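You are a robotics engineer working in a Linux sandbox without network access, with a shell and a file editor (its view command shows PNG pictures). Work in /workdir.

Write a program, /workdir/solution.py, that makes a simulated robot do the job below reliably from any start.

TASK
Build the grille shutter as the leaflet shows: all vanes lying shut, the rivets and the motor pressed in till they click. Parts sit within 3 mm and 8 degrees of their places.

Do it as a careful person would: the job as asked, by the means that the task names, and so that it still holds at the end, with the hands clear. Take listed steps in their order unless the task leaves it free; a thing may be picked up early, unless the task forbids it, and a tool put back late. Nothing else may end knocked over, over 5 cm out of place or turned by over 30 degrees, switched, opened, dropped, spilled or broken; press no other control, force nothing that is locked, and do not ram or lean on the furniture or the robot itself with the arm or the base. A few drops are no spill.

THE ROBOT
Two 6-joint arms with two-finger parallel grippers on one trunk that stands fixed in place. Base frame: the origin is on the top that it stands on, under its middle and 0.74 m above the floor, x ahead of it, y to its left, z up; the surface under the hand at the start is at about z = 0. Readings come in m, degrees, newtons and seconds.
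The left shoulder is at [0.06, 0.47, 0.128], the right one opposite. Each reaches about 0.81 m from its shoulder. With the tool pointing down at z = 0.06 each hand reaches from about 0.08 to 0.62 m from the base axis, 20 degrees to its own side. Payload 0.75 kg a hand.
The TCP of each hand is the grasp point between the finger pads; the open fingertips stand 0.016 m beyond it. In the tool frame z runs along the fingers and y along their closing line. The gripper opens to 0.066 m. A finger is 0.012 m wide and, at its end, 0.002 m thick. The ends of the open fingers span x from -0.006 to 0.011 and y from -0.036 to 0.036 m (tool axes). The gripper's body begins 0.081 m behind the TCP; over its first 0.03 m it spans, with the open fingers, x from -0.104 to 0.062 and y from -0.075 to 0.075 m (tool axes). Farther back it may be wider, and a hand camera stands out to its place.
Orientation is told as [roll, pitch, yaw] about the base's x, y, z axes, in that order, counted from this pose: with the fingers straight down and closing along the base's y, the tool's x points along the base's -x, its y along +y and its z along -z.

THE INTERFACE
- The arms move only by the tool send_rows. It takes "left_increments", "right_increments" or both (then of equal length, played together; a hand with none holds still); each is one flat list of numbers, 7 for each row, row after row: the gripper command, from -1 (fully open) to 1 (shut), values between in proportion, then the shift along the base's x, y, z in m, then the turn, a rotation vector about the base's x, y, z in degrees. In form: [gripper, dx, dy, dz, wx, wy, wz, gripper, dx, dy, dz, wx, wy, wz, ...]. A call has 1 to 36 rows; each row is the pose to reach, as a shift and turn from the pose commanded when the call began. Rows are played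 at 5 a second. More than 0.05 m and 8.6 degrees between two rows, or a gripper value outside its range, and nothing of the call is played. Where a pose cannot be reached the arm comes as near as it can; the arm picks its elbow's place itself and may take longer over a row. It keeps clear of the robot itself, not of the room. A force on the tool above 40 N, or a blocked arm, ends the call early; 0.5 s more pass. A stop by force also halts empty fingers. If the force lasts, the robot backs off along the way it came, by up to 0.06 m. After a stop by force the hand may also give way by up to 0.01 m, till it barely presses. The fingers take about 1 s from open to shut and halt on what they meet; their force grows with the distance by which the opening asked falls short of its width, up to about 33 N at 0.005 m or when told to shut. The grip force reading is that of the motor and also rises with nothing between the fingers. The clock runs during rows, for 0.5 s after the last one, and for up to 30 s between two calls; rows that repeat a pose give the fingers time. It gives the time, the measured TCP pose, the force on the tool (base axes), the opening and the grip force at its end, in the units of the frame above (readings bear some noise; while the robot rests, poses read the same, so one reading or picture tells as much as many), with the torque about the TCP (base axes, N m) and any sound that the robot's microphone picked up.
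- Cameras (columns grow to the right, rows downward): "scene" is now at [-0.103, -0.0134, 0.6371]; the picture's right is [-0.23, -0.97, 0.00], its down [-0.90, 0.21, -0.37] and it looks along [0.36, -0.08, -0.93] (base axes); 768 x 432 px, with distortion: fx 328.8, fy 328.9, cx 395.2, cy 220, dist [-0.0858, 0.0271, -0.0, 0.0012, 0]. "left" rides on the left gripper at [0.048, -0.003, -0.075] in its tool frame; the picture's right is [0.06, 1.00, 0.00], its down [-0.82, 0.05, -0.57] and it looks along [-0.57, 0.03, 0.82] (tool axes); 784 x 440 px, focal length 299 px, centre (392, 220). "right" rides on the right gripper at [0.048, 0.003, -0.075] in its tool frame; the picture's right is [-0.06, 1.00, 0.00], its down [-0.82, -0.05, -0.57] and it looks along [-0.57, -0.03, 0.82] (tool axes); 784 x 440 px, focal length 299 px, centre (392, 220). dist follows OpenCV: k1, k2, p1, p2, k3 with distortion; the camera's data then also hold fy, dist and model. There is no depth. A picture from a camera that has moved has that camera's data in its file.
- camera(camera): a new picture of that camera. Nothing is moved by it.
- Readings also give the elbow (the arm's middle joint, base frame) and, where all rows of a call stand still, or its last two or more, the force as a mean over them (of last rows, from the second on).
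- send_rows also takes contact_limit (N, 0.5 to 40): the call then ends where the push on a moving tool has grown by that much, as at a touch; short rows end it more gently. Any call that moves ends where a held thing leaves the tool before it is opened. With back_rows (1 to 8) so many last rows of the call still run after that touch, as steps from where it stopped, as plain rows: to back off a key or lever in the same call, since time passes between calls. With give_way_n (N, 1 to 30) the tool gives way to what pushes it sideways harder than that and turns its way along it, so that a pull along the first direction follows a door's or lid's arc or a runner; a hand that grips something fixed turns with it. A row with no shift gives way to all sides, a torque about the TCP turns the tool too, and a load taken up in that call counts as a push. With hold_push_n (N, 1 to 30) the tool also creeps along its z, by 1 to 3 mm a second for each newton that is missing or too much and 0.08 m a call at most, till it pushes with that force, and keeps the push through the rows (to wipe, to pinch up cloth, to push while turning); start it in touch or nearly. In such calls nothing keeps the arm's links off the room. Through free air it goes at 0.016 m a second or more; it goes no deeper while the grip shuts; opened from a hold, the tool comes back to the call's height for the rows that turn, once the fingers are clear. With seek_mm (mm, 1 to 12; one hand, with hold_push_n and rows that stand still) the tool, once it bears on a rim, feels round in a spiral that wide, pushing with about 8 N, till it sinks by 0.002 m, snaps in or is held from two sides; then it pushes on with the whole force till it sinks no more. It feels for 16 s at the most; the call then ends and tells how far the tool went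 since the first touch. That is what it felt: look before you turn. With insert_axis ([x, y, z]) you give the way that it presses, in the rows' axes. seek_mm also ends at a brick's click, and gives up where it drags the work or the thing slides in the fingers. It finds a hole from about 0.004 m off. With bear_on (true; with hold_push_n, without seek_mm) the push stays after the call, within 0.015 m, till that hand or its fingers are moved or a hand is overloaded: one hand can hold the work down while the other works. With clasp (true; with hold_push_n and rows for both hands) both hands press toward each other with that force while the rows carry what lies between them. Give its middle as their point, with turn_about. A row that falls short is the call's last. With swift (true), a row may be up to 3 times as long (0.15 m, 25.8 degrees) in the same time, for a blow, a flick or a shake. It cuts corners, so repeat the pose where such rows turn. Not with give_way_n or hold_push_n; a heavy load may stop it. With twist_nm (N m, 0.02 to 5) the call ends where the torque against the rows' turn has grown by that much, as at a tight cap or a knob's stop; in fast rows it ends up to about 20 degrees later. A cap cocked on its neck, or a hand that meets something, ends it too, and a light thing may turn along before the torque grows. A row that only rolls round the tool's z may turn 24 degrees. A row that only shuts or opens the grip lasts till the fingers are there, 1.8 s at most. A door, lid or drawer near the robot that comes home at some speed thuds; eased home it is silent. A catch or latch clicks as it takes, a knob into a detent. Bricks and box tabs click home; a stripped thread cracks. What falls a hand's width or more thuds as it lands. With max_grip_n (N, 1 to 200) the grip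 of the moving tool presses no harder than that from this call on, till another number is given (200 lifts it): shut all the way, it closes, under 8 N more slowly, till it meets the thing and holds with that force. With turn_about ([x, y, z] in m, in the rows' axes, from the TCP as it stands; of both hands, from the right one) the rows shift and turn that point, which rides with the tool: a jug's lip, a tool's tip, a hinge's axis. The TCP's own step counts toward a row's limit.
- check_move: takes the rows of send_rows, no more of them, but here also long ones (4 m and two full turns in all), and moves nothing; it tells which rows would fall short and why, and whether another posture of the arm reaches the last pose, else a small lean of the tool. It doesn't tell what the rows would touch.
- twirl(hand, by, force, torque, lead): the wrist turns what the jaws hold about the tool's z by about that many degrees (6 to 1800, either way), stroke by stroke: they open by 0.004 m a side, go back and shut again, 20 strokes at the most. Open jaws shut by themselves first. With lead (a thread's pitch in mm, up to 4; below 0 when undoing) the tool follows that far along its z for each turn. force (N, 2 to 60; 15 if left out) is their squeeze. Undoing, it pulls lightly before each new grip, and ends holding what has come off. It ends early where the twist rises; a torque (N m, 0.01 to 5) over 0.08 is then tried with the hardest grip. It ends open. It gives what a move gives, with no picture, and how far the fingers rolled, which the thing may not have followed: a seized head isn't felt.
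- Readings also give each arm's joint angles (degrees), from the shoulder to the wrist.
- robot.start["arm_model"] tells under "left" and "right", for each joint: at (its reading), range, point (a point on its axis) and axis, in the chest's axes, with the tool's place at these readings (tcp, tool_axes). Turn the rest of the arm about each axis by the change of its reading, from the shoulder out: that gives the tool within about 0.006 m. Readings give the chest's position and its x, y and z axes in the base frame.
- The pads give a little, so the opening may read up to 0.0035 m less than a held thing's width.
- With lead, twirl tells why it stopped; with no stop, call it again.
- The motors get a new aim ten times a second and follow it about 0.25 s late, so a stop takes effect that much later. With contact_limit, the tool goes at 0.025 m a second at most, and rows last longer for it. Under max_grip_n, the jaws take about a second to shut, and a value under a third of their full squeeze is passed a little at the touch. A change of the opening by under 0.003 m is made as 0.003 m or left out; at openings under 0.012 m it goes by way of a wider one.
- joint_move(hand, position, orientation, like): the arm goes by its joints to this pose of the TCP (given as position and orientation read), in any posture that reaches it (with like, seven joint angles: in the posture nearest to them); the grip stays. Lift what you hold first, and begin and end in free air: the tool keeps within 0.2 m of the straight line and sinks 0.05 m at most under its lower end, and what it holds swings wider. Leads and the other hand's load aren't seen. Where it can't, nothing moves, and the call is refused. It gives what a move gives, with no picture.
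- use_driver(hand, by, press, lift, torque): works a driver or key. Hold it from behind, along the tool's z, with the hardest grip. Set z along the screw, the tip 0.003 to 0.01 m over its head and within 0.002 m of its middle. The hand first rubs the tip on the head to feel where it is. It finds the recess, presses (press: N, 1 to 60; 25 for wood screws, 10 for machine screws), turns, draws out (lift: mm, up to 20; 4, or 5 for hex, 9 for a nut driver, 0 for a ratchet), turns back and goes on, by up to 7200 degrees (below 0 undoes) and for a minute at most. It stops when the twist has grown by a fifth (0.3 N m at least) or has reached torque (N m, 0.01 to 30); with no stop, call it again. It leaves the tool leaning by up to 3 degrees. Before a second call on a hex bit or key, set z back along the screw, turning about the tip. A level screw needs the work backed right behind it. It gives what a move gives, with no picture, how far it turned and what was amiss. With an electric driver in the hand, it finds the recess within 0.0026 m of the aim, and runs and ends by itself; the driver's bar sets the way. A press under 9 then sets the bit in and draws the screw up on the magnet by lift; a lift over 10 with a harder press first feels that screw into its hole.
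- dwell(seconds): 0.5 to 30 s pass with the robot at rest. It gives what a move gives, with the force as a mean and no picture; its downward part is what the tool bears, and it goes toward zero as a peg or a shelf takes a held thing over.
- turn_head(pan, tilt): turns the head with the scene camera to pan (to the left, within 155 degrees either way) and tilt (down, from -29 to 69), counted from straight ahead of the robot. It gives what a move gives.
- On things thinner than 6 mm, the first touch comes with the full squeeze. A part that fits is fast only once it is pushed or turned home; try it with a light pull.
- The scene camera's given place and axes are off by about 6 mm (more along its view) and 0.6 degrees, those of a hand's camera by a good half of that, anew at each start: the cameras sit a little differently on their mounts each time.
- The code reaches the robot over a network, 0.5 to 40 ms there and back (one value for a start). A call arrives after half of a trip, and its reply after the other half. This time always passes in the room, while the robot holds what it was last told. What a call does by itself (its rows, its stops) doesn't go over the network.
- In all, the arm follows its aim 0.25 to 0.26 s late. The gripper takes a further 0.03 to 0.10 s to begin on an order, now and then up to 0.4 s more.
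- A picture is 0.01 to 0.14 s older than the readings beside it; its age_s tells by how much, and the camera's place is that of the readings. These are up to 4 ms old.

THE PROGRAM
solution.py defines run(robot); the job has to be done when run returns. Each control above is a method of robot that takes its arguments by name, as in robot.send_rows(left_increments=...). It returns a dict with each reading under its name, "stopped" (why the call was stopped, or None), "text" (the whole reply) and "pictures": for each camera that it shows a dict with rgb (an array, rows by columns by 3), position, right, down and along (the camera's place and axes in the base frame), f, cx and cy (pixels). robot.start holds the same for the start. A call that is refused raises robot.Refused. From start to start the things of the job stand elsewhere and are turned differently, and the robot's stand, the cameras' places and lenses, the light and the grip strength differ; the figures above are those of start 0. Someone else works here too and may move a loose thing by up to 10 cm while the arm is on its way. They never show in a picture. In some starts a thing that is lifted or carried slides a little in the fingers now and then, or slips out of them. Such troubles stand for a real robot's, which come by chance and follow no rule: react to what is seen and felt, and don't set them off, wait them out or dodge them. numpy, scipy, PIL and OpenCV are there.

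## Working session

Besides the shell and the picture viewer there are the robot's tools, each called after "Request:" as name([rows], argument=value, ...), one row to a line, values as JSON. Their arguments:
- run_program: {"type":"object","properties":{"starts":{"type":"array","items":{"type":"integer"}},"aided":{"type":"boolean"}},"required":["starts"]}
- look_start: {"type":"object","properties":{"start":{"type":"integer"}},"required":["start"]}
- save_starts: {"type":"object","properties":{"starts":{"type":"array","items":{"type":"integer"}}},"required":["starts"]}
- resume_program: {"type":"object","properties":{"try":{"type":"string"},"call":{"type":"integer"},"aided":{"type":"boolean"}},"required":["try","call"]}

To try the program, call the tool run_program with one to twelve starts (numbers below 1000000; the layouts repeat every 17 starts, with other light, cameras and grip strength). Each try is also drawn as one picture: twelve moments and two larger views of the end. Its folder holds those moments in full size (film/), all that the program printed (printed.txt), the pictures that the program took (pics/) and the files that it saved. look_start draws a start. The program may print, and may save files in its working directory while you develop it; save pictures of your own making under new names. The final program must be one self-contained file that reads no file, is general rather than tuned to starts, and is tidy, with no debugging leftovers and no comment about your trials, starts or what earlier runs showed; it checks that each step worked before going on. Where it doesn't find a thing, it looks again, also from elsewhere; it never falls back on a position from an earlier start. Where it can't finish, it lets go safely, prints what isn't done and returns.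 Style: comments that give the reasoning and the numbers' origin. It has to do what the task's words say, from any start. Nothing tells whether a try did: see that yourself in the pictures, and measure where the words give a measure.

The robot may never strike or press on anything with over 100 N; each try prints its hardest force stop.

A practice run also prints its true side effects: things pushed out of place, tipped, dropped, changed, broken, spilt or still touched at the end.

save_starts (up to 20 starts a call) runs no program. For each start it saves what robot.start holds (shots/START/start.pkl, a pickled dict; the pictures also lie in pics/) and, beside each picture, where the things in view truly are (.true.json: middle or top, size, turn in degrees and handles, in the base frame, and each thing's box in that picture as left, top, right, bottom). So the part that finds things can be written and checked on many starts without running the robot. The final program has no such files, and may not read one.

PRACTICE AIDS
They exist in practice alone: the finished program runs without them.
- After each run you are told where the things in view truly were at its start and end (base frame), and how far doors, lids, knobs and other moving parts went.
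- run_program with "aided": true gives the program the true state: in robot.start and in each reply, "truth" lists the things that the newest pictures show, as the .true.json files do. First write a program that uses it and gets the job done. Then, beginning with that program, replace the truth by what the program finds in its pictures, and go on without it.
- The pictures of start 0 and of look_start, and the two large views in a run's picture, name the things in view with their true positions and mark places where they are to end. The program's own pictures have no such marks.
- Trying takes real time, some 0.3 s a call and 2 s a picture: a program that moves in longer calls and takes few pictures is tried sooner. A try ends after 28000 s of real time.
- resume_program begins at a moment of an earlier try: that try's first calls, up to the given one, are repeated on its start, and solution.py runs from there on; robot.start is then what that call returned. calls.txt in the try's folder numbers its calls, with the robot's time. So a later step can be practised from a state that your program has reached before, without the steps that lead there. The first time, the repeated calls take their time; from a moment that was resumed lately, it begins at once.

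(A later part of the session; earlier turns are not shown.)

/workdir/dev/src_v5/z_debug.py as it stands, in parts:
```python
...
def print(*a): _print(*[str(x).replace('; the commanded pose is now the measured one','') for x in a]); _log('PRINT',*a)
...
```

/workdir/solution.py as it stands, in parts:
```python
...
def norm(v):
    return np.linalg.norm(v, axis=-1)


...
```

Request:
run_program(starts=[102,103,104,105,106,107,108,109,110,111])

```text
start 102: the program ran to its end; ended at 574 s after 487 calls; force stops 0; side effects: none; picture: runs/033_start102/film.png
truly, at the start (base frame, m): shutter frame middle [0.198, -0.048, 0.015], turned -98.0 degrees; drive vane middle [0.232, 0.151, 0.009], turned -62.0 degrees; shutter vane middle [0.253, 0.254, 0.009], turned -95.0 degrees; shutter vane middle [0.057, 0.142, 0.009], turned -77.0 degrees; shutter vane middle [0.06, 0.241, 0.009], turned -112.0 degrees; keeper bar middle [0.057, -0.314, 0.006], turned -84.0 degrees; keeper bar middle [-0.001, -0.259, 0.006], turned -102.0 degrees; push rivet middle [0.227, -0.286, 0.022], turned -112.0 degrees; push rivet middle [0.211, -0.327, 0.022], turned -112.0 degrees; shutter motor middle [0.32, -0.275, 0.018], turned -75.0 degrees; leaflet middle [0.472, 0.051, 0.133], turned -93.0 degrees; rivet holder middle [0.219, -0.306, 0.013], turned -112.0 degrees; parts bin middle [0.49, 0.45, 0.063], turned -93.0 degrees
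truly, at the end (base frame, m): shutter frame middle [0.196, -0.048, 0.015], turned -98.0 degrees; drive vane middle [0.192, 0.017, 0.02], turned -98.0 degrees; shutter vane middle [0.168, -0.112, 0.02], turned -98.0 degrees; shutter vane middle [0.18, -0.026, 0.02], turned -98.0 degrees; shutter vane middle [0.174, -0.069, 0.02], turned -98.0 degrees; keeper bar middle [0.24, -0.04, 0.026], turned -98.0 degrees; keeper bar middle [0.117, -0.024, 0.026], turned -98.0 degrees; push rivet middle [0.117, -0.024, 0.028], turned -82.0 degrees; push rivet middle [0.24, -0.041, 0.028], turned -98.0 degrees; shutter motor middle [0.281, 0.02, 0.022], turned -98.0 degrees; rivet holder middle [0.22, -0.303, 0.013], turned -112.0 degrees; parts bin middle [0.49, 0.45, 0.063], turned -93.0 degrees; parts bin middle [0.49, -0.55, 0.063], turned -87.0 degrees; leaflet middle [0.472, 0.051, 0.133], turned -93.0 degrees
The shutter is built.

start 103: the program ran to its end; ended at 559 s after 468 calls; force stops 0; side effects: none; picture: runs/033_start103/film.png
truly, at the start (base frame, m): shutter frame middle [0.218, -0.047, 0.015], turned -104.0 degrees; drive vane middle [0.273, 0.145, 0.009], turned -96.0 degrees; shutter vane middle [0.271, 0.232, 0.009], turned -85.0 degrees; shutter vane middle [0.04, 0.138, 0.009], turned -98.0 degrees; shutter vane middle [0.048, 0.24, 0.009], turned -69.0 degrees; keeper bar middle [0.078, -0.176, 0.006], turned -92.0 degrees; keeper bar middle [0.138, -0.303, 0.006], turned -92.0 degrees; push rivet middle [0.198, -0.281, 0.022], turned -85.0 degrees; push rivet middle [0.202, -0.325, 0.022], turned -85.0 degrees; shutter motor middle [0.336, -0.25, 0.018], turned -104.0 degrees; leaflet middle [0.484, 0.012,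 0.133], turned -85.0 degrees; rivet holder middle [0.2, -0.303, 0.013], turned -85.0 degrees; parts bin middle [0.49, 0.45, 0.063], turned -93.0 degrees
truly, at the end (base frame, m): shutter frame middle [0.218, -0.046, 0.015], turned -104.0 degrees; drive vane middle [0.223, 0.019, 0.02], turned -104.0 degrees; shutter vane middle [0.183, -0.107, 0.02], turned -104.0 degrees; shutter vane middle [0.193, -0.064, 0.02], turned -104.0 degrees; shutter vane middle [0.204, -0.021, 0.02], turned -105.0 degrees; keeper bar middle [0.142, -0.013, 0.026], turned -104.0 degrees; keeper bar middle [0.262, -0.044, 0.026], turned -104.0 degrees; push rivet middle [0.142, -0.013, 0.028], turned -62.0 degrees; push rivet middle [0.262, -0.044, 0.028], turned -59.0 degrees; shutter motor middle [0.31, 0.012, 0.022], turned -104.0 degrees; rivet holder middle [0.2, -0.303, 0.013], turned -85.0 degrees; parts bin middle [0.49, 0.45, 0.063], turned -93.0 degrees; parts bin middle [0.49, -0.55, 0.063], turned -87.0 degrees; leaflet middle [0.484, 0.012, 0.133], turned -85.0 degrees
The shutter is built.

start 104: the program ran to its end; ended at 651 s after 550 calls; force stops 0; side effects: none; picture: runs/033_start104/film.png
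truly, at the start (base frame, m): shutter frame middle [0.207, -0.071, 0.015], turned -93.0 degrees; drive vane middle [0.287, 0.12, 0.009], turned -115.0 degrees; shutter vane middle [0.294, 0.248, 0.009], turned -102.0 degrees; shutter vane middle [0.015, 0.156, 0.009], turned -80.0 degrees; shutter vane middle [0.027, 0.248, 0.009], turned -77.0 degrees; keeper bar middle [0.004, -0.309, 0.006], turned -56.0 degrees; keeper bar middle [0.136, -0.283, 0.006], turned -79.0 degrees; push rivet middle [0.209, -0.23, 0.022], turned -81.0 degrees; push rivet middle [0.216, -0.273, 0.022], turned -81.0 degrees; shutter motor middle [0.338, -0.273, 0.018], turned -76.0 degrees; rivet holder middle [0.213, -0.251, 0.013], turned -81.0 degrees; leaflet middle [0.495, -0.14, 0.133], turned -89.0 degrees; parts bin middle [0.49, 0.45, 0.063], turned -93.0 degrees
truly, at the end (base frame, m): shutter frame middle [0.208, -0.051, 0.015], turned -101.0 degrees; drive vane middle [0.208, 0.014, 0.02], turned -102.0 degrees; shutter vane middle [0.174, -0.114, 0.02], turned -102.0 degrees; shutter vane middle [0.192, -0.028, 0.02], turned -101.0 degrees; shutter vane middle [0.183, -0.07, 0.02], turned -102.0 degrees; keeper bar middle [0.252, -0.047, 0.026], turned -101.0 degrees; keeper bar middle [0.13, -0.022, 0.026], turned -101.0 degrees; push rivet middle [0.13, -0.022, 0.028], turned -70.0 degrees; push rivet middle [0.252, -0.047, 0.028], turned -68.0 degrees; shutter motor middle [0.297, 0.011, 0.022], turned -101.0 degrees; rivet holder middle [0.212, -0.251, 0.013], turned -80.0 degrees; parts bin middle [0.49, 0.45, 0.063], turned -93.0 degrees; leaflet middle [0.495, -0.14, 0.133], turned -89.0 degrees; parts bin middle [0.49, -0.55, 0.063], turned -87.0 degrees
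Trying grey vane 2 again: the vane is no longer where it lay
The shutter is built.

start 105: the program ran to its end; ended at 578 s after 494 calls; force stops 0; side effects: none; picture: runs/033_start105/film.png
truly, at the start (base frame, m): shutter frame middle [0.222, -0.038, 0.015], turned -112.0 degrees; drive vane middle [0.234, 0.138, 0.009], turned -96.0 degrees; shutter vane middle [0.303, 0.228, 0.009], turned -84.0 degrees; shutter vane middle [0.023, 0.153, 0.009], turned -87.0 degrees; shutter vane middle [0.124, 0.274, 0.009], turned -123.0 degrees; keeper bar middle [0.013, -0.241, 0.006], turned -116.0 degrees; keeper bar middle [0.138, -0.28, 0.006], turned -83.0 degrees; push rivet middle [0.207, -0.277, 0.022], turned -74.0 degrees; push rivet middle [0.218, -0.32, 0.022], turned -74.0 degrees; shutter motor middle [0.286, -0.239, 0.018], turned -92.0 degrees; leaflet middle [0.47, -0.078, 0.133], turned -93.0 degrees; rivet holder middle [0.213, -0.298, 0.013], turned -74.0 degrees; parts bin middle [0.49, 0.45, 0.063], turned -93.0 degrees
truly, at the end (base frame, m): shutter frame middle [0.223, -0.039, 0.015], turned -112.0 degrees; drive vane middle [0.236, 0.025, 0.02], turned -113.0 degrees; shutter vane middle [0.194, -0.053, 0.02], turned -113.0 degrees; shutter vane middle [0.212, -0.013, 0.02], turned -113.0 degrees; shutter vane middle [0.178, -0.094, 0.02], turned -112.0 degrees; keeper bar middle [0.267, -0.043, 0.026], turned -112.0 degrees; keeper bar middle [0.152, 0.005, 0.026], turned -112.0 degrees; push rivet middle [0.152, 0.004, 0.028], turned -59.0 degrees; push rivet middle [0.267, -0.043, 0.028], turned -52.0 degrees; shutter motor middle [0.322, 0.005, 0.022], turned -112.0 degrees; rivet holder middle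 [0.214, -0.298, 0.013], turned -73.0 degrees; parts bin middle [0.49, 0.45, 0.063], turned -93.0 degrees; parts bin middle [0.49, -0.55, 0.063], turned -87.0 degrees; leaflet middle [0.47, -0.078, 0.133], turned -93.0 degrees
The shutter is built.

start 106: the program ran to its end; ended at 683 s after 549 calls; force stops 0; side effects: none; picture: runs/033_start106/film.png
truly, at the start (base frame, m): shutter frame middle [0.218, 0.04, 0.015], turned -75.0 degrees; drive vane middle [0.327, 0.259, 0.009], turned -84.0 degrees; shutter vane middle [0.342, 0.348, 0.009], turned -72.0 degrees; shutter vane middle [0.011, 0.126, 0.009], turned -89.0 degrees; shutter vane middle [0.048, 0.242, 0.009], turned -115.0 degrees; keeper bar middle [-0.005, -0.183, 0.006], turned -114.0 degrees; keeper bar middle [0.136, -0.19, 0.006], turned -117.0 degrees; push rivet middle [0.231, -0.152, 0.022], turned -76.0 degrees; push rivet middle [0.242, -0.195, 0.022], turned -76.0 degrees; shutter motor middle [0.311, -0.194, 0.018], turned -97.0 degrees; leaflet middle [0.478, -0.051, 0.133], turned -95.0 degrees; rivet holder middle [0.237, -0.173, 0.013], turned -76.0 degrees
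truly, at the end (base frame, m): shutter frame middle [0.197, -0.014, 0.015], turned -87.0 degrees; drive vane middle [0.181, 0.049, 0.02], turned -86.0 degrees; shutter vane middle [0.181, -0.083, 0.02], turned -86.0 degrees; shutter vane middle [0.175, 0.005, 0.02], turned -86.0 degrees; shutter vane middle [0.179, -0.039, 0.02], turned -87.0 degrees; keeper bar middle [0.114, -0.006, 0.026], turned -87.0 degrees; keeper bar middle [0.238, 0.002, 0.026], turned -87.0 degrees; push rivet middle [0.114, -0.006, 0.028], turned -80.0 degrees; push rivet middle [0.238, 0.001, 0.028], turned -67.0 degrees; shutter motor middle [0.267, 0.069, 0.022], turned -86.0 degrees; rivet holder middle [0.237, -0.173, 0.013], turned -76.0 degrees; parts bin middle [0.49, -0.45, 0.063], turned -87.0 degrees; parts bin middle [0.49, 0.55, 0.063], turned -93.0 degrees; leaflet middle [0.478, -0.051, 0.133], turned -95.0 degrees
Trying the far keeper bar again: stopped in row 9 (right hand): the held thing left the tool; the commanded pose is now the measured one
The shutter is built.

start 107: the program ran to its end; ended at 591 s after 508 calls; force stops 0; side effects: none; picture: runs/033_start107/film.png
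truly, at the start (base frame, m): shutter frame middle [0.192, -0.033, 0.015], turned -72.0 degrees; drive vane middle [0.25, 0.147, 0.009], turned -83.0 degrees; shutter vane middle [0.328, 0.245, 0.009], turned -81.0 degrees; shutter vane middle [0.051, 0.171, 0.009], turned -93.0 degrees; shutter vane middle [0.016, 0.261, 0.009], turned -110.0 degrees; keeper bar middle [-0.013, -0.293, 0.006], turned -100.0 degrees; keeper bar middle [0.102, -0.28, 0.006], turned -119.0 degrees; push rivet middle [0.202, -0.287, 0.022], turned -95.0 degrees; push rivet middle [0.199, -0.331, 0.022], turned -95.0 degrees; shutter motor middle [0.282, -0.253, 0.018], turned -87.0 degrees; leaflet middle [0.472, -0.054, 0.133], turned -93.0 degrees; rivet holder middle [0.201, -0.309, 0.013], turned -95.0 degrees; parts bin middle [0.49, 0.45, 0.063], turned -93.0 degrees; parts bin middle [0.49, -0.55, 0.063], turned -87.0 degrees
truly, at the end (base frame, m): shutter frame middle [0.198, -0.035, 0.015], turned -80.0 degrees; drive vane middle [0.174, 0.026, 0.02], turned -80.0 degrees; shutter vane middle [0.176, -0.018, 0.02], turned -80.0 degrees; shutter vane middle [0.182, -0.062, 0.02], turned -80.0 degrees; shutter vane middle [0.19, -0.105, 0.02], turned -80.0 degrees; keeper bar middle [0.237, -0.014, 0.026], turned -80.0 degrees; keeper bar middle [0.116, -0.036, 0.026], turned -80.0 degrees; push rivet middle [0.237, -0.014, 0.028], turned -77.0 degrees; push rivet middle [0.115, -0.037, 0.028], turned -62.0 degrees; shutter motor middle [0.258, 0.056, 0.022], turned -80.0 degrees; rivet holder middle [0.201, -0.307, 0.013], turned -94.0 degrees; parts bin middle [0.49, 0.45, 0.063], turned -93.0 degrees; parts bin middle [0.49, -0.55, 0.063], turned -87.0 degrees;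 leaflet middle [0.472, -0.054, 0.133], turned -93.0 degrees
The shutter is built.

start 108: the program ran to its end; ended at 626 s after 525 calls; force stops 0; side effects: none; picture: runs/033_start108/film.png
truly, at the start (base frame, m): shutter frame middle [0.178, -0.076, 0.015], turned -101.0 degrees; drive vane middle [0.251, 0.13, 0.009], turned -90.0 degrees; shutter vane middle [0.229, 0.251, 0.009], turned -123.0 degrees; shutter vane middle [0.027, 0.129, 0.009], turned -108.0 degrees; shutter vane middle [0.048, 0.261, 0.009], turned -86.0 degrees; keeper bar middle [0.007, -0.298, 0.006], turned -65.0 degrees; keeper bar middle [0.102, -0.327, 0.006], turned -99.0 degrees; push rivet middle [0.223, -0.262, 0.022], turned -114.0 degrees; push rivet middle [0.206, -0.302, 0.022], turned -114.0 degrees; shutter motor middle [0.331, -0.212, 0.018], turned -78.0 degrees; leaflet middle [0.486, -0.071, 0.133], turned -86.0 degrees; rivet holder middle [0.215, -0.282, 0.013], turned -114.0 degrees
truly, at the end (base frame, m): shutter frame middle [0.189, -0.059, 0.015], turned -104.0 degrees; drive vane middle [0.193, 0.006, 0.02], turned -104.0 degrees; shutter vane middle [0.153, -0.12, 0.02], turned -104.0 degrees; shutter vane middle [0.175, -0.035, 0.02], turned -104.0 degrees; shutter vane middle [0.165, -0.077, 0.02], turned -104.0 degrees; keeper bar middle [0.113, -0.026, 0.026], turned -104.0 degrees; keeper bar middle [0.233, -0.056, 0.026], turned -104.0 degrees; push rivet middle [0.113, -0.026, 0.028], turned -76.0 degrees; push rivet middle [0.233, -0.056, 0.028], turned -118.0 degrees; shutter motor middle [0.281, -0.001, 0.022], turned -105.0 degrees; rivet holder middle [0.214, -0.282, 0.013], turned -114.0 degrees; parts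 bin middle [0.49, 0.45, 0.063], turned -93.0 degrees; parts bin middle [0.49, -0.55, 0.063], turned -87.0 degrees; leaflet middle [0.486, -0.071, 0.133], turned -86.0 degrees
The shutter is built.

start 109: the program ran to its end; ended at 699 s after 591 calls; force stops 0; side effects: none; picture: runs/033_start109/film.png
truly, at the start (base frame, m): shutter frame middle [0.198, -0.036, 0.015], turned -113.0 degrees; drive vane middle [0.269, 0.165, 0.009], turned -107.0 degrees; shutter vane middle [0.245, 0.28, 0.009], turned -69.0 degrees; shutter vane middle [0.09, 0.151, 0.009], turned -80.0 degrees; shutter vane middle [0.025, 0.24, 0.009], turned -80.0 degrees; keeper bar middle [0.032, -0.272, 0.006], turned -98.0 degrees; keeper bar middle [0.092, -0.277, 0.006], turned -100.0 degrees; push rivet middle [0.187, -0.29, 0.022], turned -63.0 degrees; push rivet middle [0.207, -0.329, 0.022], turned -63.0 degrees; shutter motor middle [0.293, -0.295, 0.018], turned -73.0 degrees; leaflet middle [0.471, 0.005, 0.133], turned -90.0 degrees; rivet holder middle [0.197, -0.31, 0.013], turned -63.0 degrees; parts bin middle [0.49, 0.45, 0.063], turned -93.0 degrees
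truly, at the end (base frame, m): shutter frame middle [0.197, -0.033, 0.015], turned -113.0 degrees; drive vane middle [0.209, 0.032, 0.02], turned -113.0 degrees; shutter vane middle [0.187, -0.007, 0.02], turned -113.0 degrees; shutter vane middle [0.17, -0.047, 0.02], turned -113.0 degrees; shutter vane middle [0.153, -0.088, 0.02], turned -113.0 degrees; keeper bar middle [0.126, 0.011, 0.026], turned -113.0 degrees; keeper bar middle [0.241, -0.037, 0.026], turned 67.0 degrees; push rivet middle [0.126, 0.011, 0.028], turned -48.0 degrees; push rivet middle [0.241, -0.037, 0.028], turned -49.0 degrees; shutter motor middle [0.296, 0.011, 0.022], turned -113.0 degrees; rivet holder middle [0.198, -0.31, 0.013], turned -62.0 degrees; parts bin middle [0.49, 0.45, 0.063], turned -93.0 degrees; parts bin middle [0.49, -0.55, 0.063], turned -87.0 degrees; leaflet middle [0.471, 0.005, 0.133], turned -90.0 degrees
Trying the far keeper bar again: stopped in row 8 (right hand): the held thing left the tool; the commanded pose is now the measured one
Trying the motor again: stopped in row 8 (right hand): the held thing left the tool; the commanded pose is now the measured one
The shutter is built.

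start 110: the program ran to its end; ended at 668 s after 536 calls; force stops 0; side effects: none; picture: runs/033_start110/film.png
truly, at the start (base frame, m): shutter frame middle [0.18, -0.068, 0.015], turned -84.0 degrees; drive vane middle [0.179, 0.144, 0.009], turned -90.0 degrees; shutter vane middle [0.278, 0.271, 0.009], turned -85.0 degrees; shutter vane middle [0.016, 0.151, 0.009], turned -88.0 degrees; shutter vane middle [0.064, 0.283, 0.009], turned -74.0 degrees; keeper bar middle [-0.002, -0.286, 0.006], turned -102.0 degrees; keeper bar middle [0.115, -0.322, 0.006], turned -79.0 degrees; push rivet middle [0.214, -0.276, 0.022], turned -116.0 degrees; push rivet middle [0.194, -0.316, 0.022], turned -116.0 degrees; shutter motor middle [0.308, -0.272, 0.018], turned -115.0 degrees; leaflet middle [0.469, 0.037, 0.133], turned -91.0 degrees; rivet holder middle [0.204, -0.296, 0.013], turned -116.0 degrees; parts bin middle [0.49, -0.55, 0.063], turned -87.0 degrees
truly, at the end (base frame, m): shutter frame middle [0.187, -0.038, 0.015], turned -88.0 degrees; drive vane middle [0.172, 0.025, 0.02], turned -88.0 degrees; shutter vane middle [0.17, -0.107, 0.02], turned -88.0 degrees; shutter vane middle [0.167, -0.019, 0.02], turned -88.0 degrees; shutter vane middle [0.168, -0.063, 0.02], turned -88.0 degrees; keeper bar middle [0.105, -0.028, 0.026], turned -88.0 degrees; keeper bar middle [0.229, -0.024, 0.026], turned -88.0 degrees; push rivet middle [0.229, -0.024, 0.028], turned -107.0 degrees; push rivet middle [0.105, -0.028, 0.028], turned -91.0 degrees; shutter motor middle [0.259, 0.043, 0.022], turned -88.0 degrees; rivet holder middle [0.205, -0.297, 0.013], turned -116.0 degrees; parts bin middle [0.49, 0.45, 0.063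], turned -93.0 degrees; parts bin middle [0.49, -0.55, 0.063], turned -87.0 degrees; leaflet middle [0.469, 0.037, 0.133], turned -91.0 degrees
Trying grey vane 1 again: the vane is no longer where it lay
The shutter is built.

start 111: the program ran to its end; ended at 614 s after 495 calls; force stops 0; side effects: none; picture: runs/033_start111/film.png
truly, at the start (base frame, m): shutter frame middle [0.171, -0.016, 0.015], turned -91.0 degrees; drive vane middle [0.26, 0.15, 0.009], turned -78.0 degrees; shutter vane middle [0.227, 0.279, 0.009], turned -104.0 degrees; shutter vane middle [0.039, 0.156, 0.009], turned -87.0 degrees; shutter vane middle [0.063, 0.266, 0.009], turned -116.0 degrees; keeper bar middle [0.01, -0.284, 0.006], turned -69.0 degrees; keeper bar middle [0.104, -0.244, 0.006], turned -103.0 degrees; push rivet middle [0.185, -0.249, 0.022], turned -89.0 degrees; push rivet middle [0.185, -0.293, 0.022], turned -89.0 degrees; shutter motor middle [0.333, -0.297, 0.018], turned -74.0 degrees; leaflet middle [0.468, 0.028, 0.133], turned -89.0 degrees; rivet holder middle [0.185, -0.271, 0.013], turned -89.0 degrees; parts bin middle [0.49, 0.45, 0.063], turned -93.0 degrees
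truly, at the end (base frame, m): shutter frame middle [0.198, -0.016, 0.015], turned -91.0 degrees; drive vane middle [0.185, 0.048, 0.02], turned -91.0 degrees; shutter vane middle [0.178, -0.084, 0.02], turned -91.0 degrees; shutter vane middle [0.179, 0.005, 0.02], turned -91.0 degrees; shutter vane middle [0.179, -0.04, 0.02], turned -91.0 degrees; keeper bar middle [0.116, -0.002, 0.026], turned -91.0 degrees; keeper bar middle [0.24, -0.004, 0.026], turned -91.0 degrees; push rivet middle [0.24, -0.003, 0.028], turned -99.0 degrees; push rivet middle [0.116, -0.002, 0.028], turned -81.0 degrees; shutter motor middle [0.273, 0.062, 0.022], turned -91.0 degrees; rivet holder middle [0.185, -0.271, 0.013], turned -90.0 degrees; parts bin middle [0.49, 0.45, 0.063], turned -93.0 degrees; parts bin middle [0.49, -0.55, 0.063], turned -87.0 degrees; leaflet middle [0.468, 0.028, 0.133], turned -89.0 degrees
The shutter is built.
```

View /workdir/runs/033_start109/film.png

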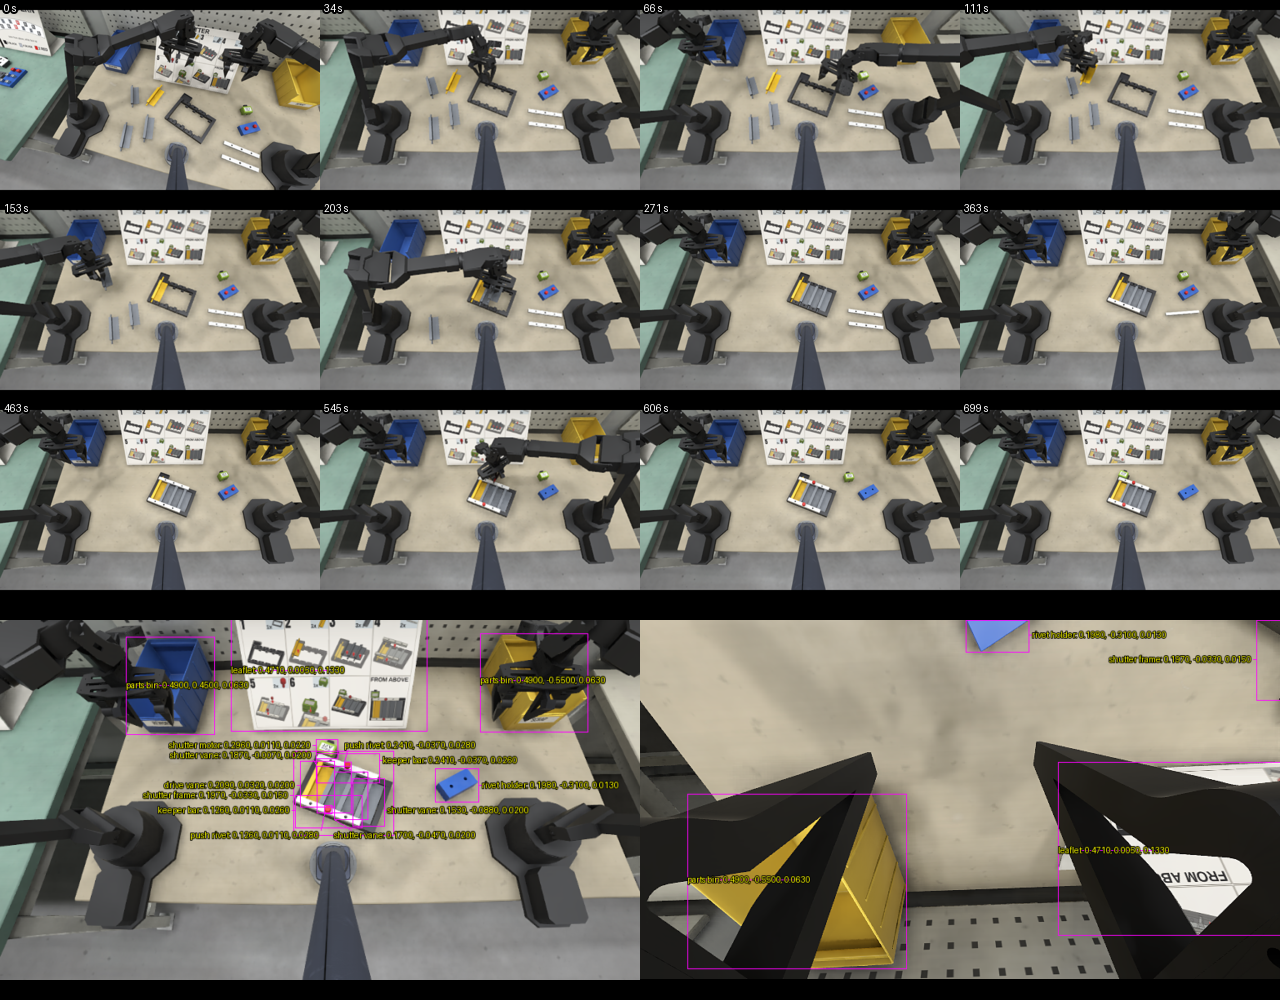

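```bash
cd /workdir; cp solution.py dev/final_033.py; cp -r src dev/src_v6
```

```text
(no output)
```

Request:
run_program(starts=[112,113,114,115,116,117,118,208,342,481])

```text
start 112: the program ran to its end; ended at 627 s after 549 calls; force stops 0; side effects: none; picture: runs/034_start112/film.png
truly, at the start (base frame, m): shutter frame middle [0.21, -0.015, 0.015], turned -84.0 degrees; drive vane middle [0.312, 0.178, 0.009], turned -94.0 degrees; shutter vane middle [0.295, 0.254, 0.009], turned -79.0 degrees; shutter vane middle [0.051, 0.167, 0.009], turned -97.0 degrees; shutter vane middle [0.034, 0.268, 0.009], turned -77.0 degrees; keeper bar middle [-0.039, -0.175, 0.006], turned -98.0 degrees; keeper bar middle [0.1, -0.23, 0.006], turned -114.0 degrees; push rivet middle [0.199, -0.223, 0.022], turned -74.0 degrees; push rivet middle [0.211, -0.265, 0.022], turned -74.0 degrees; shutter motor middle [0.304, -0.297, 0.018], turned -81.0 degrees; leaflet middle [0.472, -0.123, 0.133], turned -97.0 degrees; rivet holder middle [0.205, -0.244, 0.013], turned -74.0 degrees; parts bin middle [0.49, 0.45, 0.063], turned -93.0 degrees; parts bin middle [0.49, -0.55, 0.063], turned -87.0 degrees
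truly, at the end (base frame, m): shutter frame middle [0.209, -0.019, 0.015], turned -84.0 degrees; drive vane middle [0.19, 0.044, 0.02], turned -84.0 degrees; shutter vane middle [0.192, -0.044, 0.02], turned -84.0 degrees; shutter vane middle [0.188, -0.001, 0.02], turned -84.0 degrees; shutter vane middle [0.197, -0.089, 0.02], turned -84.0 degrees; keeper bar middle [0.127, -0.014, 0.026], turned -84.0 degrees; keeper bar middle [0.25, -0.001, 0.026], turned -84.0 degrees; push rivet middle [0.25, -0.001, 0.028], turned -48.0 degrees; push rivet middle [0.127, -0.015, 0.028], turned -61.0 degrees; shutter motor middle [0.275, 0.068, 0.022], turned -84.0 degrees; rivet holder middle [0.206, -0.244, 0.013], turned -74.0 degrees; parts bin middle [0.49, 0.45, 0.063], turned -93.0 degrees; leaflet middle [0.472, -0.123, 0.133], turned -97.0 degrees; parts bin middle [0.49, -0.55, 0.063], turned -87.0 degrees
The shutter is built.

start 113: the program ran to its end; ended at 600 s after 505 calls; force stops 0; side effects: none; picture: runs/034_start113/film.png
truly, at the start (base frame, m): shutter frame middle [0.189, -0.074, 0.015], turned -93.0 degrees; drive vane middle [0.239, 0.147, 0.009], turned -56.0 degrees; shutter vane middle [0.227, 0.285, 0.009], turned -109.0 degrees; shutter vane middle [0.03, 0.119, 0.009], turned -104.0 degrees; shutter vane middle [0.026, 0.233, 0.009], turned -109.0 degrees; keeper bar middle [0.042, -0.212, 0.006], turned -91.0 degrees; keeper bar middle [0.116, -0.323, 0.006], turned -95.0 degrees; push rivet middle [0.183, -0.267, 0.022], turned -84.0 degrees; push rivet middle [0.187, -0.311, 0.022], turned -84.0 degrees; shutter motor middle [0.28, -0.313, 0.018], turned -55.0 degrees; leaflet middle [0.486, -0.135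, 0.133], turned -85.0 degrees; rivet holder middle [0.185, -0.289, 0.013], turned -84.0 degrees; parts bin middle [0.49, -0.55, 0.063], turned -87.0 degrees; parts bin middle [0.49, 0.45, 0.063], turned -93.0 degrees
truly, at the end (base frame, m): shutter frame middle [0.191, -0.056, 0.015], turned -105.0 degrees; drive vane middle [0.195, 0.009, 0.02], turned -105.0 degrees; shutter vane middle [0.154, -0.117, 0.02], turned -105.0 degrees; shutter vane middle [0.177, -0.032, 0.02], turned -105.0 degrees; shutter vane middle [0.166, -0.075, 0.02], turned -105.0 degrees; keeper bar middle [0.115, -0.023, 0.026], turned -105.0 degrees; keeper bar middle [0.235, -0.055, 0.026], turned -104.0 degrees; push rivet middle [0.235, -0.055, 0.028], turned -93.0 degrees; push rivet middle [0.115, -0.023, 0.028], turned -75.0 degrees; shutter motor middle [0.283, 0.001, 0.022], turned -105.0 degrees; rivet holder middle [0.186, -0.29, 0.013], turned -84.0 degrees; parts bin middle [0.49, 0.45, 0.063], turned -93.0 degrees; leaflet middle [0.486, -0.135, 0.133], turned -85.0 degrees; parts bin middle [0.49, -0.55, 0.063], turned -87.0 degrees
The shutter is built.

start 114: the program ran to its end; ended at 616 s after 539 calls; force stops 0; side effects: none; picture: runs/034_start114/film.png
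truly, at the start (base frame, m): shutter frame middle [0.189, -0.02, 0.015], turned -92.0 degrees; drive vane middle [0.229, 0.153, 0.009], turned -88.0 degrees; shutter vane middle [0.267, 0.27, 0.009], turned -109.0 degrees; shutter vane middle [0.024, 0.137, 0.009], turned -94.0 degrees; shutter vane middle [0.085, 0.255, 0.009], turned -62.0 degrees; keeper bar middle [0.043, -0.224, 0.006], turned -103.0 degrees; keeper bar middle [0.127, -0.227, 0.006], turned -93.0 degrees; push rivet middle [0.227, -0.231, 0.022], turned -105.0 degrees; push rivet middle [0.216, -0.273, 0.022], turned -105.0 degrees; shutter motor middle [0.303, -0.286, 0.018], turned -69.0 degrees; leaflet middle [0.475, -0.1, 0.133], turned -97.0 degrees; rivet holder middle [0.221, -0.252, 0.013], turned -105.0 degrees; parts bin middle [0.49, 0.45, 0.063], turned -93.0 degrees
truly, at the end (base frame, m): shutter frame middle [0.189, -0.022, 0.015], turned -92.0 degrees; drive vane middle [0.178, 0.043, 0.02], turned -92.0 degrees; shutter vane middle [0.167, -0.089, 0.02], turned -92.0 degrees; shutter vane middle [0.17, -0.045, 0.02], turned -92.0 degrees; shutter vane middle [0.171, -0.001, 0.02], turned -92.0 degrees; keeper bar middle [0.108, -0.006, 0.026], turned -92.0 degrees; keeper bar middle [0.232, -0.009, 0.026], turned -92.0 degrees; push rivet middle [0.232, -0.01, 0.028], turned -100.0 degrees; push rivet middle [0.108, -0.006, 0.028], turned -99.0 degrees; shutter motor middle [0.266, 0.055, 0.022], turned -92.0 degrees; rivet holder middle [0.221, -0.253, 0.013], turned -105.0 degrees; parts bin middle [0.49, 0.45, 0.063], turned -93.0 degrees; parts bin middle [0.49, -0.55, 0.063], turned -87.0 degrees; leaflet middle [0.475, -0.1, 0.133], turned -97.0 degrees
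Trying the near keeper bar again: stopped in row 8 (right hand): the held thing left the tool; the commanded pose is now the measured one
The shutter is built.

start 115: the program ran to its end; ended at 576 s after 494 calls; force stops 0; side effects: none; picture: runs/034_start115/film.png
truly, at the start (base frame, m): shutter frame middle [0.2, -0.035, 0.015], turned -121.0 degrees; drive vane middle [0.216, 0.174, 0.009], turned -91.0 degrees; shutter vane middle [0.29, 0.271, 0.009], turned -63.0 degrees; shutter vane middle [0.038, 0.166, 0.009], turned -91.0 degrees; shutter vane middle [0.103, 0.247, 0.009], turned -90.0 degrees; keeper bar middle [-0.012, -0.305, 0.006], turned -107.0 degrees; keeper bar middle [0.109, -0.271, 0.006], turned -96.0 degrees; push rivet middle [0.205, -0.223, 0.022], turned -95.0 degrees; push rivet middle [0.202, -0.267, 0.022], turned -95.0 degrees; shutter motor middle [0.284, -0.255, 0.018], turned -68.0 degrees; leaflet middle [0.467, -0.016, 0.133], turned -86.0 degrees; rivet holder middle [0.203, -0.245, 0.013], turned -95.0 degrees; parts bin middle [0.49, -0.55, 0.063], turned -87.0 degrees; parts bin middle [0.49, 0.45, 0.063], turned -93.0 degrees
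truly, at the end (base frame, m): shutter frame middle [0.199, -0.035, 0.015], turned -121.0 degrees; drive vane middle [0.222, 0.025, 0.02], turned -121.0 degrees; shutter vane middle [0.17, -0.045, 0.02], turned -121.0 degrees; shutter vane middle [0.193, -0.008, 0.02], turned -121.0 degrees; shutter vane middle [0.147, -0.083, 0.02], turned -121.0 degrees; keeper bar middle [0.242, -0.046, 0.026], turned -121.0 degrees; keeper bar middle [0.136, 0.018, 0.026], turned -121.0 degrees; push rivet middle [0.242, -0.046, 0.028], turned -88.0 degrees; push rivet middle [0.136, 0.018, 0.028], turned -88.0 degrees; shutter motor middle [0.304, -0.007, 0.022], turned -122.0 degrees; rivet holder middle [0.203, -0.245, 0.013], turned -94.0 degrees; parts bin middle [0.49, 0.45, 0.063], turned -93.0 degrees; parts bin middle [0.49, -0.55, 0.063], turned -87.0 degrees; leaflet middle [0.467, -0.016, 0.133], turned -86.0 degrees
The shutter is built.

start 116: the program ran to its end; ended at 658 s after 531 calls; force stops 0; side effects: none; picture: runs/034_start116/film.png
truly, at the start (base frame, m): shutter frame middle [0.156, 0.002, 0.015], turned -92.0 degrees; drive vane middle [0.258, 0.197, 0.009], turned -98.0 degrees; shutter vane middle [0.232, 0.281, 0.009], turned -87.0 degrees; shutter vane middle [0.082, 0.167, 0.009], turned -96.0 degrees; shutter vane middle [0.058, 0.282, 0.009], turned -101.0 degrees; keeper bar middle [0.005, -0.21, 0.006], turned -94.0 degrees; keeper bar middle [0.069, -0.312, 0.006], turned -71.0 degrees; push rivet middle [0.199, -0.292, 0.022], turned -72.0 degrees; push rivet middle [0.212, -0.334, 0.022], turned -72.0 degrees; shutter motor middle [0.289, -0.233, 0.018], turned -96.0 degrees; leaflet middle [0.487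, -0.112, 0.133], turned -95.0 degrees; rivet holder middle [0.206, -0.313, 0.013], turned -72.0 degrees; parts bin middle [0.49, 0.45, 0.063], turned -93.0 degrees
truly, at the end (base frame, m): shutter frame middle [0.191, -0.022, 0.015], turned -91.0 degrees; drive vane middle [0.18, 0.042, 0.02], turned -91.0 degrees; shutter vane middle [0.172, -0.046, 0.02], turned -91.0 degrees; shutter vane middle [0.171, -0.002, 0.02], turned -91.0 degrees; shutter vane middle [0.171, -0.09, 0.02], turned -91.0 degrees; keeper bar middle [0.11, -0.008, 0.026], turned -91.0 degrees; keeper bar middle [0.234, -0.01, 0.026], turned -91.0 degrees; push rivet middle [0.11, -0.007, 0.028], turned -66.0 degrees; push rivet middle [0.234, -0.01, 0.028], turned -67.0 degrees; shutter motor middle [0.268, 0.055, 0.022], turned -92.0 degrees; rivet holder middle [0.206, -0.314, 0.013], turned -71.0 degrees; parts bin middle [0.49, 0.45, 0.063], turned -93.0 degrees; parts bin middle [0.49, -0.55, 0.063], turned -87.0 degrees; leaflet middle [0.487, -0.112, 0.133], turned -95.0 degrees
Trying grey vane 1 again: the vane is no longer where it lay
The shutter is built.

start 117: the program ran to its end; ended at 588 s after 498 calls; force stops 0; side effects: none; picture: runs/034_start117/film.png
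truly, at the start (base frame, m): shutter frame middle [0.193, -0.017, 0.015], turned -79.0 degrees; drive vane middle [0.239, 0.167, 0.009], turned -89.0 degrees; shutter vane middle [0.234, 0.251, 0.009], turned -83.0 degrees; shutter vane middle [0.01, 0.17, 0.009], turned -86.0 degrees; shutter vane middle [0.029, 0.27, 0.009], turned -72.0 degrees; keeper bar middle [-0.033, -0.167, 0.006], turned -93.0 degrees; keeper bar middle [0.049, -0.308, 0.006], turned -82.0 degrees; push rivet middle [0.188, -0.273, 0.022], turned -100.0 degrees; push rivet middle [0.181, -0.316, 0.022], turned -100.0 degrees; shutter motor middle [0.286, -0.221, 0.018], turned -81.0 degrees; leaflet middle [0.494, 0.054, 0.133], turned -94.0 degrees; rivet holder middle [0.185, -0.294, 0.013], turned -100.0 degrees; parts bin middle [0.49, -0.55, 0.063], turned -87.0 degrees; parts bin middle [0.49, 0.45, 0.063], turned -93.0 degrees
truly, at the end (base frame, m): shutter frame middle [0.205, -0.024, 0.015], turned -80.0 degrees; drive vane middle [0.182, 0.037, 0.02], turned -80.0 degrees; shutter vane middle [0.183, -0.008, 0.02], turned -80.0 degrees; shutter vane middle [0.19, -0.051, 0.02], turned -80.0 degrees; shutter vane middle [0.198, -0.094, 0.02], turned -80.0 degrees; keeper bar middle [0.122, -0.025, 0.026], turned -80.0 degrees; keeper bar middle [0.245, -0.003, 0.026], turned -80.0 degrees; push rivet middle [0.245, -0.003, 0.028], turned -80.0 degrees; push rivet middle [0.123, -0.026, 0.028], turned -68.0 degrees; shutter motor middle [0.265, 0.067, 0.022], turned -79.0 degrees; rivet holder middle [0.186, -0.295, 0.013], turned -99.0 degrees; parts bin middle [0.49, 0.45, 0.063], turned -93.0 degrees; parts bin middle [0.49, -0.55, 0.063], turned -87.0 degrees; leaflet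 middle [0.494, 0.054, 0.133], turned -94.0 degrees
The shutter is built.

start 118: the program ran to its end; ended at 610 s after 512 calls; force stops 0; side effects: none; picture: runs/034_start118/film.png
truly, at the start (base frame, m): shutter frame middle [0.207, -0.08, 0.015], turned -87.0 degrees; drive vane middle [0.274, 0.11, 0.009], turned -97.0 degrees; shutter vane middle [0.294, 0.25, 0.009], turned -92.0 degrees; shutter vane middle [0.012, 0.117, 0.009], turned -54.0 degrees; shutter vane middle [0.11, 0.274, 0.009], turned -84.0 degrees; keeper bar middle [-0.014, -0.245, 0.006], turned -81.0 degrees; keeper bar middle [0.102, -0.297, 0.006], turned -95.0 degrees; push rivet middle [0.22, -0.299, 0.022], turned -122.0 degrees; push rivet middle [0.197, -0.337, 0.022], turned -122.0 degrees; shutter motor middle [0.298, -0.294, 0.018], turned -100.0 degrees; leaflet middle [0.488, -0.127, 0.133], turned -95.0 degrees; rivet holder middle [0.209, -0.318, 0.013], turned -122.0 degrees; parts bin middle [0.49, -0.55, 0.063], turned -87.0 degrees
truly, at the end (base frame, m): shutter frame middle [0.196, -0.044, 0.015], turned -96.0 degrees; drive vane middle [0.19, 0.021, 0.02], turned -96.0 degrees; shutter vane middle [0.17, -0.109, 0.02], turned -96.0 degrees; shutter vane middle [0.178, -0.022, 0.02], turned -96.0 degrees; shutter vane middle [0.174, -0.066, 0.02], turned -96.0 degrees; keeper bar middle [0.116, -0.022, 0.026], turned -96.0 degrees; keeper bar middle [0.239, -0.036, 0.026], turned -96.0 degrees; push rivet middle [0.24, -0.035, 0.028], turned -106.0 degrees; push rivet middle [0.116, -0.023, 0.028], turned -106.0 degrees; shutter motor middle [0.279, 0.027, 0.022], turned -95.0 degrees; rivet holder middle [0.209, -0.319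, 0.013], turned -122.0 degrees; parts bin middle [0.49, 0.45, 0.063], turned -93.0 degrees; leaflet middle [0.488, -0.127, 0.133], turned -95.0 degrees; parts bin middle [0.49, -0.55, 0.063], turned -87.0 degrees
The shutter is built.

start 208: the program ran to its end; ended at 699 s after 579 calls; force stops 0; side effects: none; picture: runs/034_start208/film.png
truly, at the start (base frame, m): shutter frame middle [0.218, 0.04, 0.015], turned -75.0 degrees; drive vane middle [0.327, 0.259, 0.009], turned -84.0 degrees; shutter vane middle [0.342, 0.348, 0.009], turned -72.0 degrees; shutter vane middle [0.011, 0.126, 0.009], turned -89.0 degrees; shutter vane middle [0.048, 0.242, 0.009], turned -115.0 degrees; keeper bar middle [-0.005, -0.183, 0.006], turned -114.0 degrees; keeper bar middle [0.136, -0.19, 0.006], turned -117.0 degrees; push rivet middle [0.231, -0.152, 0.022], turned -76.0 degrees; push rivet middle [0.242, -0.195, 0.022], turned -76.0 degrees; shutter motor middle [0.311, -0.194, 0.018], turned -97.0 degrees; leaflet middle [0.478, -0.051, 0.133], turned -95.0 degrees; rivet holder middle [0.237, -0.173, 0.013], turned -76.0 degrees; parts bin middle [0.49, 0.55, 0.063], turned -93.0 degrees
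truly, at the end (base frame, m): shutter frame middle [0.196, -0.012, 0.015], turned -88.0 degrees; drive vane middle [0.182, 0.051, 0.02], turned -88.0 degrees; shutter vane middle [0.178, -0.081, 0.02], turned -88.0 degrees; shutter vane middle [0.176, 0.007, 0.02], turned -88.0 degrees; shutter vane middle [0.177, -0.037, 0.02], turned -88.0 degrees; keeper bar middle [0.115, -0.002, 0.026], turned -88.0 degrees; keeper bar middle [0.239, 0.002, 0.026], turned -88.0 degrees; push rivet middle [0.114, -0.002, 0.028], turned -75.0 degrees; push rivet middle [0.238, 0.002, 0.028], turned -67.0 degrees; shutter motor middle [0.269, 0.069, 0.022], turned -88.0 degrees; rivet holder middle [0.237, -0.174, 0.013], turned -75.0 degrees; parts bin middle [0.49, -0.45, 0.063], turned -87.0 degrees; parts bin middle [0.49, 0.55, 0.063], turned -93.0 degrees; leaflet middle [0.478, -0.051, 0.133], turned -95.0 degrees
Trying the drive vane again: the drive vane is no longer where it lay
Trying grey vane 2 again: stopped in row 6 (left hand): the held thing left the tool; the commanded pose is now the measured one
The shutter is built.

start 342: the program ran to its end; ended at 599 s after 502 calls; force stops 0; side effects: none; picture: runs/034_start342/film.png
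truly, at the start (base frame, m): shutter frame middle [0.207, -0.071, 0.015], turned -93.0 degrees; drive vane middle [0.287, 0.12, 0.009], turned -115.0 degrees; shutter vane middle [0.294, 0.248, 0.009], turned -102.0 degrees; shutter vane middle [0.015, 0.156, 0.009], turned -80.0 degrees; shutter vane middle [0.027, 0.248, 0.009], turned -77.0 degrees; keeper bar middle [0.004, -0.309, 0.006], turned -56.0 degrees; keeper bar middle [0.136, -0.283, 0.006], turned -79.0 degrees; push rivet middle [0.209, -0.23, 0.022], turned -81.0 degrees; push rivet middle [0.216, -0.273, 0.022], turned -81.0 degrees; shutter motor middle [0.338, -0.273, 0.018], turned -76.0 degrees; leaflet middle [0.495, -0.14, 0.133], turned -89.0 degrees; rivet holder middle [0.213, -0.251, 0.013], turned -81.0 degrees
truly, at the end (base frame, m): shutter frame middle [0.205, -0.053, 0.015], turned -100.0 degrees; drive vane middle [0.205, 0.013, 0.02], turned -100.0 degrees; shutter vane middle [0.174, -0.115, 0.02], turned -100.0 degrees; shutter vane middle [0.19, -0.029, 0.02], turned -100.0 degrees; shutter vane middle [0.182, -0.073, 0.02], turned -101.0 degrees; keeper bar middle [0.127, -0.025, 0.026], turned -100.0 degrees; keeper bar middle [0.249, -0.048, 0.026], turned -100.0 degrees; push rivet middle [0.249, -0.047, 0.028], turned -65.0 degrees; push rivet middle [0.127, -0.025, 0.028], turned -65.0 degrees; shutter motor middle [0.293, 0.012, 0.022], turned -101.0 degrees; rivet holder middle [0.214, -0.254, 0.013], turned -79.0 degrees; parts bin middle [0.49, 0.45, 0.063], turned -93.0 degrees; leaflet middle [0.495, -0.14, 0.133], turned -89.0 degrees; parts bin middle [0.49, -0.55, 0.063], turned -87.0 degrees
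The shutter is built.

start 481: the program ran to its end; ended at 579 s after 495 calls; force stops 0; side effects: none; picture: runs/034_start481/film.png
truly, at the start (base frame, m): shutter frame middle [0.192, -0.033, 0.015], turned -72.0 degrees; drive vane middle [0.25, 0.147, 0.009], turned -83.0 degrees; shutter vane middle [0.328, 0.245, 0.009], turned -81.0 degrees; shutter vane middle [0.051, 0.171, 0.009], turned -93.0 degrees; shutter vane middle [0.016, 0.261, 0.009], turned -110.0 degrees; keeper bar middle [-0.013, -0.293, 0.006], turned -100.0 degrees; keeper bar middle [0.102, -0.28, 0.006], turned -119.0 degrees; push rivet middle [0.202, -0.287, 0.022], turned -95.0 degrees; push rivet middle [0.199, -0.331, 0.022], turned -95.0 degrees; shutter motor middle [0.282, -0.253, 0.018], turned -87.0 degrees; leaflet middle [0.472, -0.054, 0.133], turned -93.0 degrees; rivet holder middle [0.201, -0.309, 0.013], turned -95.0 degrees; parts bin middle [0.49, -0.55, 0.063], turned -87.0 degrees; parts bin middle [0.49, 0.45, 0.063], turned -93.0 degrees
truly, at the end (base frame, m): shutter frame middle [0.197, -0.033, 0.015], turned -79.0 degrees; drive vane middle [0.173, 0.027, 0.02], turned -79.0 degrees; shutter vane middle [0.182, -0.06, 0.02], turned -79.0 degrees; shutter vane middle [0.174, -0.017, 0.02], turned -79.0 degrees; shutter vane middle [0.191, -0.103, 0.02], turned -79.0 degrees; keeper bar middle [0.236, -0.012, 0.026], turned -80.0 degrees; keeper bar middle [0.114, -0.035, 0.026], turned -79.0 degrees; push rivet middle [0.114, -0.035, 0.028], turned -69.0 degrees; push rivet middle [0.236, -0.012, 0.028], turned -77.0 degrees; shutter motor middle [0.256, 0.059, 0.022], turned -79.0 degrees; rivet holder middle [0.201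, -0.308, 0.013], turned -95.0 degrees; parts bin middle [0.49, 0.45, 0.063], turned -93.0 degrees; parts bin middle [0.49, -0.55, 0.063], turned -87.0 degrees; leaflet middle [0.472, -0.054, 0.133], turned -93.0 degrees
The shutter is built.
```

```bash
cd /workdir; cmp solution.py dev/final_033.py && echo same; python - <<'E'
import numpy as np
# frame, drive vane, 3 vanes, 2 bars, 2 rivets, motor: x y (mm) and turn, copied from run 034's reply
R={112:"209 -19 -84 190 44 -84 192 -44 -84 188 -1 -84 197 -89 -84 127 -14 -84 250 -1 -84 250 -1 0 127 -15 0 275 68 -84",
113:"191 -56 -105 195 9 -105 154 -117 -105 177 -32 -105 166 -75 -105 115 -23 -105 235 -55 -104 235 -55 0 115 -23 0 283 1 -105",
114:"189 -22 -92 178 43 -92 167 -89 -92 170 -45 -92 171 -1 -92 108 -6 -92 232 -9 -92 232 -10 0 108 -6 0 266 55 -92",
115:"199 -35 -121 222 25 -121 170 -45 -121 193 -8 -121 147 -83 -121 242 -46 -121 136 18 -121 242 -46 0 136 18 0 304 -7 -122",
116:"191 -22 -91 180 42 -91 172 -46 -91 171 -2 -91 171 -90 -91 110 -8 -91 234 -10 -91 110 -7 0 234 -10 0 268 55 -92",
117:"205 -24 -80 182 37 -80 183 -8 -80 190 -51 -80 198 -94 -80 122 -25 -80 245 -3 -80 245 -3 0 123 -26 0 265 67 -79",
118:"196 -44 -96 190 21 -96 170 -109 -96 178 -22 -96 174 -66 -96 116 -22 -96 239 -36 -96 240 -35 0 116 -23 0 279 27 -95",
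208:"196 -12 -88 182 51 -88 178 -81 -88 176 7 -88 177 -37 -88 115 -2 -88 239 2 -88 114 -2 0 238 2 0 269 69 -88",
342:"205 -53 -100 205 13 -100 174 -115 -100 190 -29 -100 182 -73 -101 127 -25 -100 249 -48 -100 249 -47 0 127 -25 0 293 12 -101",
481:"197 -33 -79 173 27 -79 182 -60 -79 174 -17 -79 191 -103 -79 236 -12 -80 114 -35 -79 114 -35 0 236 -12 0 256 59 -79"}
seats=[[(-66,7)]]+[[(-22,0),(22,0),(66,0)]]*3+[[(-15,62),(-15,-62)]]*4+[[(-81,93.1)]]
for s,t in R.items():
    a=np.array(t.split(),float).reshape(-1,3); th=np.radians(a[0,2]); M=np.array([[np.cos(th),-np.sin(th)],[np.sin(th),np.cos(th)]])
    p=(a[1:,:2]-a[0,:2])@M+(-2,19.7)
    d=[np.linalg.norm(np.array(c)-q,axis=1).min() for c,q in zip(seats,p)]
    print(s,'worst %.1f mm'%max(d),'%.0f deg'%abs(a[[1,2,3,4,5,6,9],2]-a[0,2]).max())
E
ls runs/034_start208/pics/*right.png | tail -1 | xargs -I{} cp {} dev/a.png
```

```text
same
112 worst 1.5 mm 0 deg
113 worst 0.9 mm 1 deg
114 worst 1.6 mm 0 deg
115 worst 2.4 mm 1 deg
116 worst 2.3 mm 1 deg
117 worst 1.5 mm 1 deg
118 worst 1.7 mm 1 deg
208 worst 2.5 mm 0 deg
342 worst 2.0 mm 1 deg
481 worst 2.1 mm 1 deg
```

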